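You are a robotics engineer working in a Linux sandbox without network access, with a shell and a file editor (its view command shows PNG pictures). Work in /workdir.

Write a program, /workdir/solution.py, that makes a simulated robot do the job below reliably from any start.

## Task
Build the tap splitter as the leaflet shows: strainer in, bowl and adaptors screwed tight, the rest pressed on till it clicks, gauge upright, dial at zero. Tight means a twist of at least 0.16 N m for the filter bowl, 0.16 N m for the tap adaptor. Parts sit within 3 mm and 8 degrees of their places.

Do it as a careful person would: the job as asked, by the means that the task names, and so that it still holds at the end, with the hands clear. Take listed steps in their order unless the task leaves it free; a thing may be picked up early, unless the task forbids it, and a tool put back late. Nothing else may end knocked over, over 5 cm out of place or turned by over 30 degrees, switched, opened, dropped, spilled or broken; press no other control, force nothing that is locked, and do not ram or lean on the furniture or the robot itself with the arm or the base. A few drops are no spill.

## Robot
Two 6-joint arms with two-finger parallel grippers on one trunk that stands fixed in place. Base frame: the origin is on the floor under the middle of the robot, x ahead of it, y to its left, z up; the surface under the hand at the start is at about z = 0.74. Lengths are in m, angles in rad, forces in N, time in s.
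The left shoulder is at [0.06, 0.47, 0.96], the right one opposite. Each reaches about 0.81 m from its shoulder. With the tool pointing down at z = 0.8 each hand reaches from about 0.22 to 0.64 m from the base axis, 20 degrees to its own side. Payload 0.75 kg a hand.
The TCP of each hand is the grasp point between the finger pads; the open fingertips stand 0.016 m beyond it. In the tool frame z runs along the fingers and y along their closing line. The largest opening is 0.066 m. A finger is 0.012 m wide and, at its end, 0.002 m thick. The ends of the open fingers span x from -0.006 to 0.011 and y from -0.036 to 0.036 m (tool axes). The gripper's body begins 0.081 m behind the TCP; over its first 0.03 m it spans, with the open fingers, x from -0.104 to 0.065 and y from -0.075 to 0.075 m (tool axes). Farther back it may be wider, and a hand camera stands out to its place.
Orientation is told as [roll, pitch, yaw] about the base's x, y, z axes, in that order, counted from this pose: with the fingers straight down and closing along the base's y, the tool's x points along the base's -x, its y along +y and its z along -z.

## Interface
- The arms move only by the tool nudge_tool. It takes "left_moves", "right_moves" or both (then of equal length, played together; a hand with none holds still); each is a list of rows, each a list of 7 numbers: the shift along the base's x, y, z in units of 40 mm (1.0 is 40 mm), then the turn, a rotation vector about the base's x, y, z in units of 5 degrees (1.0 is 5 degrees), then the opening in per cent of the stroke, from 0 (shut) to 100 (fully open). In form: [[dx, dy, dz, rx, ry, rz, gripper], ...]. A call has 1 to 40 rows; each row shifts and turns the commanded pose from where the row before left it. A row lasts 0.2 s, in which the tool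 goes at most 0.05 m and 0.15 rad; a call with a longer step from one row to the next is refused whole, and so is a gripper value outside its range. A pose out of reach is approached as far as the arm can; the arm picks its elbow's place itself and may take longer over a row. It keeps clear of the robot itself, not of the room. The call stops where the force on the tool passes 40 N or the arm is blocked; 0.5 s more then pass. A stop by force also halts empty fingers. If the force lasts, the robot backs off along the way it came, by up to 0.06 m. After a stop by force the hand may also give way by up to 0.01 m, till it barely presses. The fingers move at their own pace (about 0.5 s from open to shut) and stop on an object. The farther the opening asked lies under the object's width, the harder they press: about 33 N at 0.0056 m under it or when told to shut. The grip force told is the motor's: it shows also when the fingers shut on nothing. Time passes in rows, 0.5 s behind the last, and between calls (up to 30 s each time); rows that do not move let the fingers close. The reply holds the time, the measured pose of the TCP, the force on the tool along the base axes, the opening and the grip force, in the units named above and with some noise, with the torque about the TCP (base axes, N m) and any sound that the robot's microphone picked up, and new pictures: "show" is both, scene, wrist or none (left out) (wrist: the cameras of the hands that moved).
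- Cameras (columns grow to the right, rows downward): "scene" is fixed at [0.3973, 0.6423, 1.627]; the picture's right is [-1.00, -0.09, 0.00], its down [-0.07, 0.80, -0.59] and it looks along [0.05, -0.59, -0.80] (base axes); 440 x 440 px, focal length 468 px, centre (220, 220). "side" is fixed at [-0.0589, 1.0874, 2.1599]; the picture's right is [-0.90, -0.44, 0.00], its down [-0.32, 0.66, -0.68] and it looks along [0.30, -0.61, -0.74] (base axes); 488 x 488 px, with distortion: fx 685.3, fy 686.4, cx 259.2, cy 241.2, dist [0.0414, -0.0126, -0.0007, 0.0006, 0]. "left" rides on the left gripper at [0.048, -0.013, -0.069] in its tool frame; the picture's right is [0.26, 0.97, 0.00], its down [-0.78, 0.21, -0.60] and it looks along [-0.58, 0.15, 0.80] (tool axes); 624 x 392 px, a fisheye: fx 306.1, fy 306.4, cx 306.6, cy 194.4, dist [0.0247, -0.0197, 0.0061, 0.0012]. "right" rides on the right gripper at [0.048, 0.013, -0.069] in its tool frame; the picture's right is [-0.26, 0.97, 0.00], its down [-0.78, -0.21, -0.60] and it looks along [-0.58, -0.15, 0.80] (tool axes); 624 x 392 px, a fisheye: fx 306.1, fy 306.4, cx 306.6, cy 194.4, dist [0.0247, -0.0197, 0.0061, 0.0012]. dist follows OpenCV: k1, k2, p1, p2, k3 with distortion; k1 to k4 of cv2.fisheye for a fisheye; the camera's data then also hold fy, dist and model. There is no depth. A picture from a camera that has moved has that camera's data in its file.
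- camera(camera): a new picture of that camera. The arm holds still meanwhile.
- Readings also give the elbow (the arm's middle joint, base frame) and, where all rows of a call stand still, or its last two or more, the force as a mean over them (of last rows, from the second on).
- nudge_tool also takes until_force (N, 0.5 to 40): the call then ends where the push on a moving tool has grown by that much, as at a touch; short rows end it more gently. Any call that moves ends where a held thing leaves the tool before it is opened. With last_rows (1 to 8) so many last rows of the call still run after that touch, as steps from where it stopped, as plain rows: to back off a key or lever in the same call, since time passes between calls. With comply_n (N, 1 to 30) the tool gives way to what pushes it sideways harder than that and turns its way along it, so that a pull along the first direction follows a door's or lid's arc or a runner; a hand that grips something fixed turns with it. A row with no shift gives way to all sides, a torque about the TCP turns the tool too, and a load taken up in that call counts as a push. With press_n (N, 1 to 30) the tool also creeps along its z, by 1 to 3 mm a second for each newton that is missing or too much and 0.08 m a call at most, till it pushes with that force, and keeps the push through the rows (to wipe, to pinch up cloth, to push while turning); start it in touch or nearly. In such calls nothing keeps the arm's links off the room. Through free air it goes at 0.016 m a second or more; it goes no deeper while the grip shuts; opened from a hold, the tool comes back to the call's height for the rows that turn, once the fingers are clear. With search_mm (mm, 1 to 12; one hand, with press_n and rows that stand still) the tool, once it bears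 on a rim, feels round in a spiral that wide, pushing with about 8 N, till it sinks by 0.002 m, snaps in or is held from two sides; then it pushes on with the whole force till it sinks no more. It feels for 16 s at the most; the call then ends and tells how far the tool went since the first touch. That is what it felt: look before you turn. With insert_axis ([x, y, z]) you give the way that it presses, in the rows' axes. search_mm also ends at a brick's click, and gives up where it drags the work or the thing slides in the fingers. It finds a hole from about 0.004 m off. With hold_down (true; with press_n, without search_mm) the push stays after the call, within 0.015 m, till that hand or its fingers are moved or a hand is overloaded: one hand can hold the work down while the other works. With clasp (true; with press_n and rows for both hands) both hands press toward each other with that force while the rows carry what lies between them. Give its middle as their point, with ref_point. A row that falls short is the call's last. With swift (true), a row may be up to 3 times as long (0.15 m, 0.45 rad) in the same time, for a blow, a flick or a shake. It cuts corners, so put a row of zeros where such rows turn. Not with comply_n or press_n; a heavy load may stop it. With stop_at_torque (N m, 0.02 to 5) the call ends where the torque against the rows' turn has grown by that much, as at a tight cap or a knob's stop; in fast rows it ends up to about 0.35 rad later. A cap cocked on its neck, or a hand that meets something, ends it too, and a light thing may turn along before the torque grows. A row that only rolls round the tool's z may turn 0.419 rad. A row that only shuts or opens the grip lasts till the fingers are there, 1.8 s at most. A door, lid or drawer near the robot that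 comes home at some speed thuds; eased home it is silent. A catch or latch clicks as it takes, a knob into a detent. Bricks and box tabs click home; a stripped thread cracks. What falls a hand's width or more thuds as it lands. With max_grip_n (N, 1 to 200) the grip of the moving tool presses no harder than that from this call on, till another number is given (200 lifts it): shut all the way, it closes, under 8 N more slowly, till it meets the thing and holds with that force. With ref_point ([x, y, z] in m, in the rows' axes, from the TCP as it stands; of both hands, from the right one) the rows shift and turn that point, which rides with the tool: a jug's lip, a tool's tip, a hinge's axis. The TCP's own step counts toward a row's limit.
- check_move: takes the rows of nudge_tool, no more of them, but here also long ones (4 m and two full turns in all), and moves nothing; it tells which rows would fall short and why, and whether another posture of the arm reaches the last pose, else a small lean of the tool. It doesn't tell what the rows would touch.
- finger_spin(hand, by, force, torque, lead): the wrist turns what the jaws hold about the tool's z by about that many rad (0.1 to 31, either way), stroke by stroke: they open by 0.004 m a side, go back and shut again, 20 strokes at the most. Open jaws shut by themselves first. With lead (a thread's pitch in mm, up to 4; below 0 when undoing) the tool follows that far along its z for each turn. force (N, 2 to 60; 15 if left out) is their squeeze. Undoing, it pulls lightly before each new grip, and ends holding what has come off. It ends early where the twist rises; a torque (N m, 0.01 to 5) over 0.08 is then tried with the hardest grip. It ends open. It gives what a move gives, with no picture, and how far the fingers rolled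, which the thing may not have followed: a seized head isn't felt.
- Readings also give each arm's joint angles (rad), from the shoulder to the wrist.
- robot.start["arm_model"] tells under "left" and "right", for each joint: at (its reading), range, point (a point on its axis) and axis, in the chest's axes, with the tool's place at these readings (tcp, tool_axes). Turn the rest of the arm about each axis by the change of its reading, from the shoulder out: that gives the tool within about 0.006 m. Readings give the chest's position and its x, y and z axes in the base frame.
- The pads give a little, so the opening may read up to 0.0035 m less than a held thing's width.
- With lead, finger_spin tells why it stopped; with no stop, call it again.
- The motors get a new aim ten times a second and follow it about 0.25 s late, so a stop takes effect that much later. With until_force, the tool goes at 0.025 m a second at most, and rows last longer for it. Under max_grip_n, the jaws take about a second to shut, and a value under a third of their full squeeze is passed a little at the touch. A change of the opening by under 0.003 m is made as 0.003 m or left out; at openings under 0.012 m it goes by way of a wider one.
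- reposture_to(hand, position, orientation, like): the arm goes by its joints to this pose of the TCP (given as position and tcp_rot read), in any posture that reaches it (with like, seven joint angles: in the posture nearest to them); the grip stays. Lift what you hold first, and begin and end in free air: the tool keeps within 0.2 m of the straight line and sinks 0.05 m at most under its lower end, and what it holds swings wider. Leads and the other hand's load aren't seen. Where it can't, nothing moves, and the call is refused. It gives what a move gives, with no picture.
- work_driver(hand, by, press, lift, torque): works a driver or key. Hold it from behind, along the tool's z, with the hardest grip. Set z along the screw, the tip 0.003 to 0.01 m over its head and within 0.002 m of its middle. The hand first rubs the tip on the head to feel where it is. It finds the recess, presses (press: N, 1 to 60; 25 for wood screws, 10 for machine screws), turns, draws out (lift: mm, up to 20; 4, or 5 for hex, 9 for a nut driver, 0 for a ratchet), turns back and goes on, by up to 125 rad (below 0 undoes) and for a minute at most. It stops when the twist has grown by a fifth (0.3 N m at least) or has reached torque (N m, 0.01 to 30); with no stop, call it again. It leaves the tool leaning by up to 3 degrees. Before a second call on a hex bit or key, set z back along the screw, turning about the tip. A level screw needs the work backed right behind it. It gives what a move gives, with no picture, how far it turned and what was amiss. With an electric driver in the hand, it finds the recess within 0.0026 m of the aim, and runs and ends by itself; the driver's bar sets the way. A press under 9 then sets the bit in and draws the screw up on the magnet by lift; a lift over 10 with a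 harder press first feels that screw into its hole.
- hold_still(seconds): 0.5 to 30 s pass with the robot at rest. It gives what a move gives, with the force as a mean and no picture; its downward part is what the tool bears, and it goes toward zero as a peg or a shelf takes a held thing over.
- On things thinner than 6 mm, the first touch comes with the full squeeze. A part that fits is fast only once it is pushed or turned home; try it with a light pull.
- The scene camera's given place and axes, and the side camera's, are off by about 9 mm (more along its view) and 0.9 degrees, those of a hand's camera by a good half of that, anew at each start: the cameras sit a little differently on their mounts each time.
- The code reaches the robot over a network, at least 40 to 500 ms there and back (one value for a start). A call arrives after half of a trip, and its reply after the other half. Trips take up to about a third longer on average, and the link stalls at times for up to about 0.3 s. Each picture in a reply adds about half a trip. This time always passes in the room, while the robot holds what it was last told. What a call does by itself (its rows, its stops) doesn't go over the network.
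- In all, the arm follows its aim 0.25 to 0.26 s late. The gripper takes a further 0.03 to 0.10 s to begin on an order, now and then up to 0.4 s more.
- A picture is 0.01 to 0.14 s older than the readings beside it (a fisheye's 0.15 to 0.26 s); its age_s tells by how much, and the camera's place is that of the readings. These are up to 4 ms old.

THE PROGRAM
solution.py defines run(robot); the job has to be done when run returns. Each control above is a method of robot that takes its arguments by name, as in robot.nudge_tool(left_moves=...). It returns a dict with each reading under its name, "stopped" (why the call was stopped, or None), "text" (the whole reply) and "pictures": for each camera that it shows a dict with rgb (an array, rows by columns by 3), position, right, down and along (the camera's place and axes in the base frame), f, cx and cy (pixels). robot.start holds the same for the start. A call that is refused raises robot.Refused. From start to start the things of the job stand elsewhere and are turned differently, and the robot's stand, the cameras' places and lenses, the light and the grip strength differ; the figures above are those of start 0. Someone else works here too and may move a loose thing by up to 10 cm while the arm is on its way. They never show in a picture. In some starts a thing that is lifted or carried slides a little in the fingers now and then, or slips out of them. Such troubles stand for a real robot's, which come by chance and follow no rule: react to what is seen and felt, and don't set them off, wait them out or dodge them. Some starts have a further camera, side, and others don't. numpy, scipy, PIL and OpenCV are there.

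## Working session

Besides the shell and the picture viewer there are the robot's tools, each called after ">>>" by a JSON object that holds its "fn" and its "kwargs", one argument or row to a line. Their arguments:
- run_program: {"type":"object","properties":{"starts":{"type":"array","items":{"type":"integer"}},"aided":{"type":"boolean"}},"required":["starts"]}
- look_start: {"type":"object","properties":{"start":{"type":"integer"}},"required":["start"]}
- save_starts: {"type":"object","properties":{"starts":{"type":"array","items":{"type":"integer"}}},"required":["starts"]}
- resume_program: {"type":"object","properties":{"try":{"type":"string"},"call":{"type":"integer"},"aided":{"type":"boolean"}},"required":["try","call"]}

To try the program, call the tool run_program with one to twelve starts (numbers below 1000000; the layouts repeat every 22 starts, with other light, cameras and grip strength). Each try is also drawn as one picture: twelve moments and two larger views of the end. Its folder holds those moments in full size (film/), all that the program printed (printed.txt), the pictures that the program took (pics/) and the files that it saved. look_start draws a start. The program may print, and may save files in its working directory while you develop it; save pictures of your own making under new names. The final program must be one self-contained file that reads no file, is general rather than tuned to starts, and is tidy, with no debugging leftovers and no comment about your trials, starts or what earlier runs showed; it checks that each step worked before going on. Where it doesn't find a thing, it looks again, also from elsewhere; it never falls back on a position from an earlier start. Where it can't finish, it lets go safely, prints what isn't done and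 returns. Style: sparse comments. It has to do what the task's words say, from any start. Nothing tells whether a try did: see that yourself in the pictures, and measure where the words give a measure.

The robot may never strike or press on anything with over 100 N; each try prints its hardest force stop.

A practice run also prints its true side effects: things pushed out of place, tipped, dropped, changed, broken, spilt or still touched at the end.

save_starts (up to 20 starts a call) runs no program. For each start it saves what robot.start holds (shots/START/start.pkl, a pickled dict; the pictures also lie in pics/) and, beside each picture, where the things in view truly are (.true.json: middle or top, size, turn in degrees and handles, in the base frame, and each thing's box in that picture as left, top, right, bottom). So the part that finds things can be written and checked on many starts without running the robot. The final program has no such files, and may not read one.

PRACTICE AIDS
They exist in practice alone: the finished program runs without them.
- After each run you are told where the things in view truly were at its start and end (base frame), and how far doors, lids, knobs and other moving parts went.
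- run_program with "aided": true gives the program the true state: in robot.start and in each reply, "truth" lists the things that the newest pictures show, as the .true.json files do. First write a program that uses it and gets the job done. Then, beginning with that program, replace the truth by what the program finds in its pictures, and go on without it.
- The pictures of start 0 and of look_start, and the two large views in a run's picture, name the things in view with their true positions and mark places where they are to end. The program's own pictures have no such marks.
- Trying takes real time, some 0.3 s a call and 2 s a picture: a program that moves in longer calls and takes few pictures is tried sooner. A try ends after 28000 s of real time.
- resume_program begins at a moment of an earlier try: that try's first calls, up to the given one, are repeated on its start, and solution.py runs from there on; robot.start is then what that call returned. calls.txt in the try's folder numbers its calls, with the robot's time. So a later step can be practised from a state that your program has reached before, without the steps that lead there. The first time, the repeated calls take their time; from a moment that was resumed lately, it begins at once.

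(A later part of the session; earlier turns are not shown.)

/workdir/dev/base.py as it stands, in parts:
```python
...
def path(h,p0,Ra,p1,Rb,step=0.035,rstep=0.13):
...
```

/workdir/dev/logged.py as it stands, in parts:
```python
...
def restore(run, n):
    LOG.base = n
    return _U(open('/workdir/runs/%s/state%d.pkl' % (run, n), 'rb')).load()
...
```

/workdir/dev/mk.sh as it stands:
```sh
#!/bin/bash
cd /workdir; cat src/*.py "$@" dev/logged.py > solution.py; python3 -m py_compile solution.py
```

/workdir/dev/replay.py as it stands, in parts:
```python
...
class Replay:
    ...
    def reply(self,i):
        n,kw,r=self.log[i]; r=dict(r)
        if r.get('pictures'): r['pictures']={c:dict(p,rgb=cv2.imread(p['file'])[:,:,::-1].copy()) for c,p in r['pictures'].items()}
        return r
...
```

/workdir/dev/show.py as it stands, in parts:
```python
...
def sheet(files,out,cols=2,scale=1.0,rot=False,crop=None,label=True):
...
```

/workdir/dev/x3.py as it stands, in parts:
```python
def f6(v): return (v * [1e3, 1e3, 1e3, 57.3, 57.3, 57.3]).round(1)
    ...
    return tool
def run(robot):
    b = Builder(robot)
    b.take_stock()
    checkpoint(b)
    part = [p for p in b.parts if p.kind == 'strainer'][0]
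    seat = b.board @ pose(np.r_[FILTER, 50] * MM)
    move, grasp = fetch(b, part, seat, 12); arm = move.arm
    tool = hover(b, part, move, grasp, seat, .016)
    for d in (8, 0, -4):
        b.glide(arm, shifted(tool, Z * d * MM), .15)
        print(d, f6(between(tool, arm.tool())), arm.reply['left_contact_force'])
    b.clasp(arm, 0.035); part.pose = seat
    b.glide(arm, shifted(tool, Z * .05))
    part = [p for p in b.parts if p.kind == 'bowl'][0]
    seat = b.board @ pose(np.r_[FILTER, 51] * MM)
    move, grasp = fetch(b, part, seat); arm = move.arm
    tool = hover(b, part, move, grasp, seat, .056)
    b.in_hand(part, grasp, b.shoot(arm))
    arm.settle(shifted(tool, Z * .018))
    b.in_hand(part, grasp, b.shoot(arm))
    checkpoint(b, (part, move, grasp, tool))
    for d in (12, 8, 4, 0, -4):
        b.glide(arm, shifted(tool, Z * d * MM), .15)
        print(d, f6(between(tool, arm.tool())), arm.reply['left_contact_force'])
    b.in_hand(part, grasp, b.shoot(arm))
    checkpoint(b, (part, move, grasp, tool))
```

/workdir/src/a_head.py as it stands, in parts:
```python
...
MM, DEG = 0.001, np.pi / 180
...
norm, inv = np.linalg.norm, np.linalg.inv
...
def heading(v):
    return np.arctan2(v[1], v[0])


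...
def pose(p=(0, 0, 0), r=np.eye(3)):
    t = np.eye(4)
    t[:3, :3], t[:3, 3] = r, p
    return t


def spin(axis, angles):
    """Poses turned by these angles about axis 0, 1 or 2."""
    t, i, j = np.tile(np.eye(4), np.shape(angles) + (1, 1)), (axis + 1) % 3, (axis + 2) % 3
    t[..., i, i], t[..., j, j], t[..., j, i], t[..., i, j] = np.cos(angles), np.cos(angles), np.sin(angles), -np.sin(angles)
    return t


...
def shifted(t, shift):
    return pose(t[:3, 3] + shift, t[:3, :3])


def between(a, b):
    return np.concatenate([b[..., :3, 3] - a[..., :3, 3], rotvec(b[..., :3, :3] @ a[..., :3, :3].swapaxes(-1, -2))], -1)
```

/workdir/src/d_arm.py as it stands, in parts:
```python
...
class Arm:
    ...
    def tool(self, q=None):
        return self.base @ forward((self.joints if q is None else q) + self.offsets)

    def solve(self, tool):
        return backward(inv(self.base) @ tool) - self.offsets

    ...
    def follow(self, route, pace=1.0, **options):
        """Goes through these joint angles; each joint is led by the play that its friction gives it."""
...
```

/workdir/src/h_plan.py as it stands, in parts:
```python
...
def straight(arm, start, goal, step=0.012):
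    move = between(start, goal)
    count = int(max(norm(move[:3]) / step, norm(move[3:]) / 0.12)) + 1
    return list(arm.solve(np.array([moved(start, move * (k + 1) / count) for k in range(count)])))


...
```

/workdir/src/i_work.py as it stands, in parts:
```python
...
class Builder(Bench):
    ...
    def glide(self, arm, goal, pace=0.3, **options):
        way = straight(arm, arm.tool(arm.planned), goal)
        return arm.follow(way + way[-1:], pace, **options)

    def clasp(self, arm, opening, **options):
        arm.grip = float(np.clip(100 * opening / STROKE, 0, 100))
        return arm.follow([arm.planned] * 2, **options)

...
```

>>> {"fn": "run_program", "kwargs": {
  "starts": [0]
}}

```text
start 0: the program ran to its end; ended at 168 s after 81 calls; force stops 0; side effects: ts bowl is still touched; picture: runs/015_start0/film.png
truly, at the start (base frame, m): mesh strainer middle [0.278, 0.171, 0.765], turned -138.0 degrees; filter bowl middle [0.509, 0.266, 0.762], turned 129.0 degrees; tap adaptor middle [0.399, -0.141, 0.754], turned 8.0 degrees; tap adaptor middle [0.619, -0.219, 0.754], turned -152.0 degrees; tap adaptor middle [0.412, -0.459, 0.754], turned -61.0 degrees; valve handle middle [0.65, 0.376, 0.75], turned -132.0 degrees; valve handle middle [0.407, 0.236, 0.75], turned -118.0 degrees; valve handle middle [0.469, 0.337, 0.75], turned -176.0 degrees; timer dial middle [0.586, 0.262, 0.749], turned -3.0 degrees; pressure gauge middle [0.583, 0.342, 0.755], turned -9.0 degrees; hose connector middle [0.544, -0.466, 0.754], turned 16.0 degrees; sprinkler head middle [0.6, -0.343, 0.764], turned -8.0 degrees; spray nozzle middle [0.388, -0.311, 0.754], turned 97.0 degrees
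truly, at the end (base frame, m): mesh strainer middle [0.555, 0.168, 0.815], turned 56.0 degrees; filter bowl middle [0.555, 0.168, 0.828], turned 142.0 degrees; tap adaptor middle [0.399, -0.141, 0.754], turned 8.0 degrees; tap adaptor middle [0.619, -0.219, 0.754], turned -152.0 degrees; tap adaptor middle [0.412, -0.459, 0.754], turned -61.0 degrees; valve handle middle [0.65, 0.376, 0.75], turned -132.0 degrees; valve handle middle [0.407, 0.236, 0.75], turned -118.0 degrees; valve handle middle [0.469, 0.337, 0.75], turned -176.0 degrees; timer dial middle [0.586, 0.262, 0.749], turned -3.0 degrees; pressure gauge middle [0.583, 0.342, 0.755], turned -9.0 degrees; hose connector middle [0.544, -0.466, 0.754], turned 16.0 degrees; sprinkler head middle [0.6, -0.343, 0.764], turned -8.0 degrees; spray nozzle middle [0.388, -0.311, 0.754], turned 97.0 degrees; leaflet middle [0.802, 0.095, 0.873], turned -101.0 degrees
checkpoint 36
strainer left True 7.662390402931424 7.499999999999999
  relocate strainer [-0.1 -0.3 -0.5 -0.1 -0.  15.3] 0.72 0.34
   settle [ 0.3  0.3 -1.4  0.1 -0.1 -0.1]
  pick miss [0.7 0.3 0.6 0.3 0.1 0.2]
  grip 0.0189 0.019600000000000003 9.6
  in hand strainer [-0.   0.   0.3  0.  -0.4  0. ] 0.66 0.35
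   settle [-1.5 -0.1 -4.7  0.2  0.1 -0.2]
   settle [-0.8  0.7 -0.2  0.2  0.1 -0.1]
   settle [ 0.3  0.1 -0.5 -0.3 -0.   0.2]
8 [ 0.7  0.7  9.9  0.1 -0.   0.4] [1.2, -2.4, 6.6]
0 [ 2.4 -0.6  8.5 -0.3 -0.6  0.3] [2.2, -2.1, 11.5]
-4 [ 1.4 -0.3 -1.8 -0.1 -0.2  0.3] [5.2, -4.5, 5.8]
bowl left False 46.70922332682156 40.0
  relocate bowl [-0.4 -1.8 -0.6  0.   0.   0.8] 0.45 0.4
   settle [ 0.6 -0.8 -2.1  0.2  0.2 -0.1]
  pick miss [-0.5  0.6 -0.7  0.2  0.3 -0.1]
  grip 0.042 0.0394 32.5
  in hand bowl [ 0.  -0.5 -3.1  0.   1.4  0.2] 0.68 0.48
   settle [ 0.1 -1.8 -1.9 -0.   0.  -0.4]
  set down [-0.7 -0.6 -0.  -0.   0.1 -0.1] 3.6967442434563216
  relocate bowl [ 0.1  0.1  0.8 -0.1 -0.   1. ] 0.71 0.55
bowl left True 0.10270353101256348 0.0
  relocate bowl [ 1.8 -3.1  0.2  0.2  0.1 -6. ] 0.55 0.43
   settle [-0.4 -0.  -1.  -0.1  0.2 -0.1]
  pick miss [-0.5 -0.3  0.  -0.1  0.3 -0.1]
  grip 0.0418 0.0394 33.1
  in hand bowl [ 0.3 -0.1  2.8 -0.4 -2.7 -0. ] 0.55 0.42
   settle [-1.1 -0.4 -5.4 -0.1  0.5  0.1]
   settle [-0.5 -0.2  0.1  0.2  0.2 -0. ]
  in hand bowl [-1.3  0.8  1.1  0.9  2.2  0. ] 0.47 0.38
   settle [-0.3 -0.8 -0.1  0.  -0.2 -0.4]
  in hand bowl [-1.   0.8  0.9  1.1  2.3  0. ] 0.46 0.35
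checkpoint 75
12 [ 0.2  0.5 11.   0.2 -0.1 -0.4] [-3.7, 2.8, 3.4]
8 [ 0.1  1.  10.3  0.3 -0.1 -0.2] [-6.4, 3.1, 6.1]
4 [ 0.5  0.5 10.1  0.2 -0.3 -0.1] [-0.6, -0.6, 10.4]
0 [ 1.8 -2.4  8.3 -0.3 -0.8 -0.2] [-1.2, -0.8, 9.3]
-4 [ 1.9 -2.4  8.2 -0.4 -0.8 -0.2] [8.9, -6.1, 16.4]
  in hand bowl [ 0.4 -0.   0.2 -0.8 -2.7 -0.3] 0.51 0.38
checkpoint 81
cpu 23
```

```bash
cd /workdir && python3 - <<'EOF'
import sys,glob; sys.path.insert(0,'dev')
from show import sheet
fs=sorted(glob.glob('runs/015_start0/pics/*_left.png'))[-8:]
sheet(fs,'view/v.png',3,1.4,crop=(100,0,520,392))
EOF
```

```text
(no output)
```

View /workdir/view/v.png

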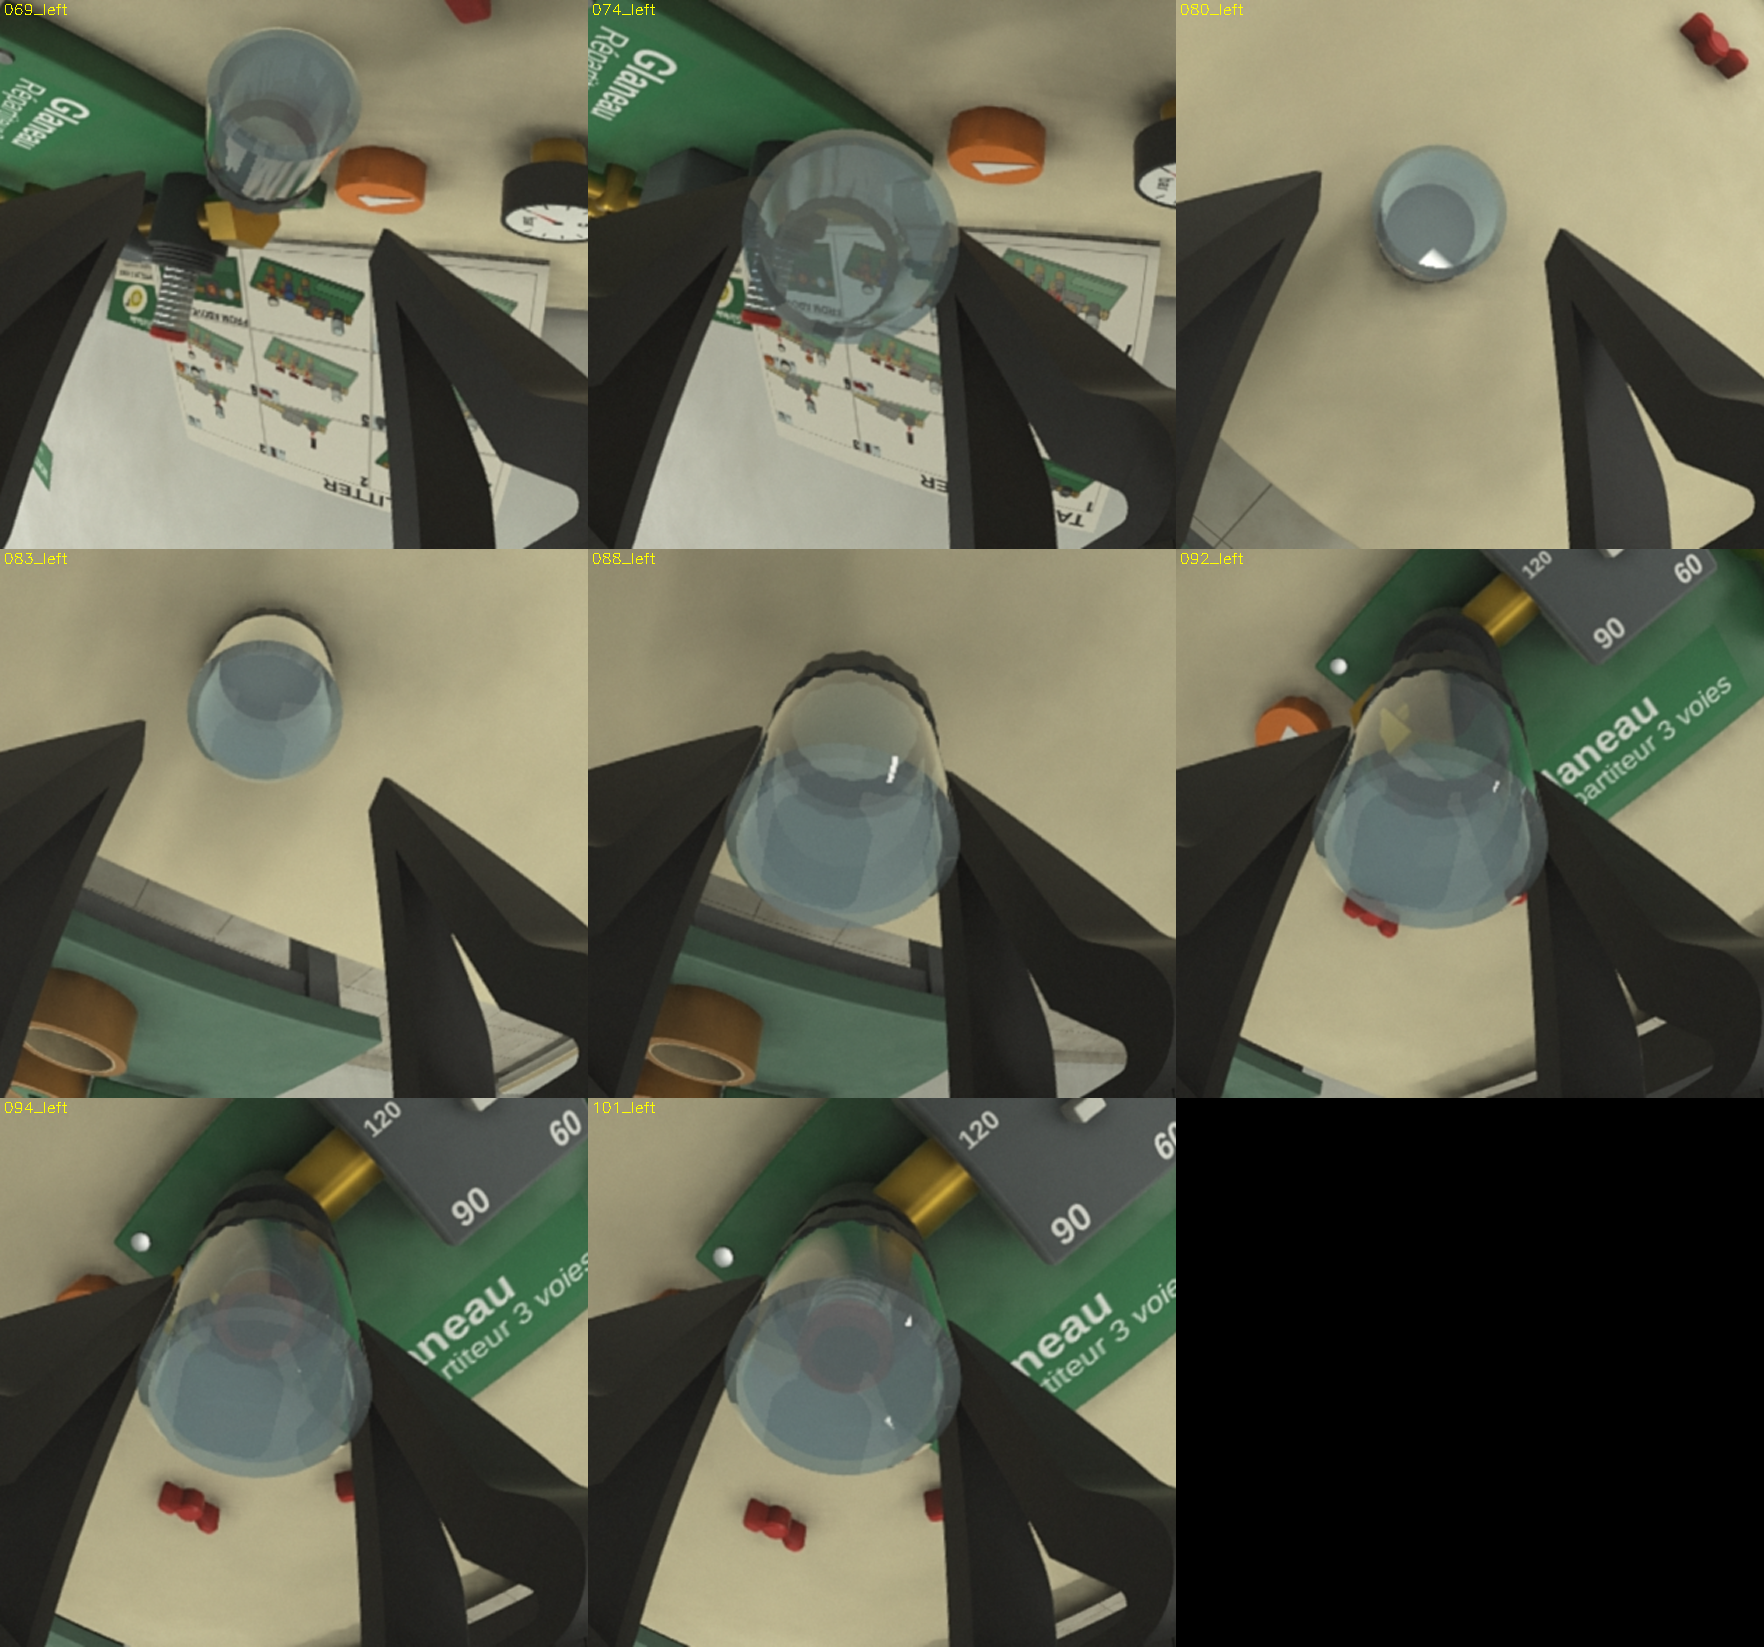

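```bash
cd /workdir && python3 - <<'EOF'
s=open('dev/x3.py').read()
open('dev/xlib.py','w').write(s[:s.index('def run(robot)')])
EOF
cat > dev/x4.py <<'EOF'
def run(robot):
    b, (part, move, grasp, tool) = restore('015_start0', 81)
    arm = move.arm
    base = arm.tool() @ grasp
    axis = pose(base[:3, 3]); t0 = inv(axis) @ arm.tool()
    print(arm.joints)
    total = 0
    for stroke in range(7):
        z = arm.tool()[2, 3] - (axis @ t0)[2, 3]
        q = arm.joints
        a0 = heading((arm.tool() @ inv(t0))[:3, 0]) / DEG
        for a in (20, 40, 60, 80, 100):
            arm.follow(straight(arm, arm.tool(arm.planned), shifted(axis @ spin(2, -a * DEG) @ t0, Z * (z - .006))) , 0.6)
            e = between(axis @ spin(2, -a * DEG) @ t0, arm.tool())
            print(total + a, f6(e), arm.reply['left_contact_force'], arm.reply['left_ft_torque'], arm.opening)
            if abs(e[5]) > 4 * DEG: return
        total += 100
        z = arm.tool()[2, 3] - (axis @ t0)[2, 3]
        b.glide(arm, shifted(axis @ spin(2, -100 * DEG) @ t0, Z * z))
        b.clasp(arm, 0.056)
        arm.follow([arm.solve(shifted(axis @ spin(2, -a * DEG) @ t0, Z * z)) for a in range(90, -1, -10)])
        b.clasp(arm, 0)
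EOF
dev/mk.sh dev/xlib.py dev/x4.py
```

```text
(no output)
```

>>> {"fn": "resume_program", "kwargs": {
  "try": "015_start0",
  "call": 81
}}

```text
start 0: the program ran to its end; ended at 194 s after 14 calls; force stops 1, the hardest at 40 N; side effects: ts bowl is still touched; picture: runs/016_start0/film.png
truly, at the start (base frame, m): mesh strainer middle [0.278, 0.171, 0.765], turned -138.0 degrees; filter bowl middle [0.509, 0.266, 0.762], turned 129.0 degrees; tap adaptor middle [0.399, -0.141, 0.754], turned 8.0 degrees; tap adaptor middle [0.619, -0.219, 0.754], turned -152.0 degrees; tap adaptor middle [0.412, -0.459, 0.754], turned -61.0 degrees; valve handle middle [0.65, 0.376, 0.75], turned -132.0 degrees; valve handle middle [0.407, 0.236, 0.75], turned -118.0 degrees; valve handle middle [0.469, 0.337, 0.75], turned -176.0 degrees; timer dial middle [0.586, 0.262, 0.749], turned -3.0 degrees; pressure gauge middle [0.583, 0.342, 0.755], turned -9.0 degrees; hose connector middle [0.544, -0.466, 0.754], turned 16.0 degrees; sprinkler head middle [0.6, -0.343, 0.764], turned -8.0 degrees; spray nozzle middle [0.388, -0.311, 0.754], turned 97.0 degrees
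truly, at the end (base frame, m): mesh strainer middle [0.555, 0.168, 0.815], turned 56.0 degrees; filter bowl middle [0.555, 0.168, 0.826], turned -42.0 degrees; tap adaptor middle [0.399, -0.141, 0.754], turned 8.0 degrees; tap adaptor middle [0.619, -0.219, 0.754], turned -152.0 degrees; tap adaptor middle [0.412, -0.459, 0.754], turned -61.0 degrees; valve handle middle [0.65, 0.376, 0.75], turned -132.0 degrees; valve handle middle [0.407, 0.236, 0.75], turned -118.0 degrees; valve handle middle [0.469, 0.337, 0.75], turned -176.0 degrees; timer dial middle [0.586, 0.262, 0.749], turned -3.0 degrees; pressure gauge middle [0.583, 0.342, 0.755], turned -9.0 degrees; hose connector middle [0.544, -0.466, 0.754], turned 16.0 degrees; sprinkler head middle [0.6, -0.343, 0.764], turned -8.0 degrees; spray nozzle middle [0.388, -0.311, 0.754], turned 97.0 degrees; leaflet middle [0.802, 0.095, 0.873], turned -101.0 degrees
[-0.54  0.91  0.85 -0.01  1.34 -2.68]
20 [-0.8 -0.8 -0.  -0.1  0.1 -0. ] [-15.5, 8.8, 7.0] [-0.12, 0.09, 0.09] 0.0418
40 [-1.6 -1.1 -0.4  0.1  0.5 -0.3] [-20.9, 10.3, 6.1] [-0.06, -0.29, 0.04] 0.0418
60 [-2.4 -1.1 -0.6 -0.1  0.6 -0.1] [-29.3, 14.8, 5.9] [0.23, -0.02, 0.07] 0.0416
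80 [-3.  -0.6 -1.   0.1  0.4 -0. ] [-31.5, 15.6, 5.1] [0.05, -0.22, 0.06] 0.0416
100 [-3.3 -0.1 -1.1  0.4  0.9 -0.1] [-33.4, 19.4, 7.0] [-0.33, -0.23, 0.03] 0.0416
120 [-0.6 -2.   0.7  0.   0.1 -0. ] [-26.8, 13.9, 5.9] [-0.08, -0.6, 0.11] 0.0409
140 [-1.9 -2.2  0.5 -0.1  0.2 -0. ] [-27.4, 14.8, 5.5] [-0.04, -0.01, 0.07] 0.0409
160 [-3.1 -2.3  0.4 -0.1  0.5 -0.3] [-31.3, 15.4, 4.6] [-0.26, -0.56, 0.09] 0.0409
180 [-3.9 -1.3  0.2  0.   0.8 -0.3] [-35.1, 17.6, 6.4] [-0.18, -0.25, 0.07] 0.0407
   [95] stopped in row 3 (left hand): the force on the tool passed its limit at 40 N (the readings are from after the stop); the commanded pose is now the measured one []
200 [-5.2  0.   0.1  0.3  1.  14.4] [19.9, -11.4, 6.7] [-0.03, 0.16, -0.11] 0.0407
cpu 0
```

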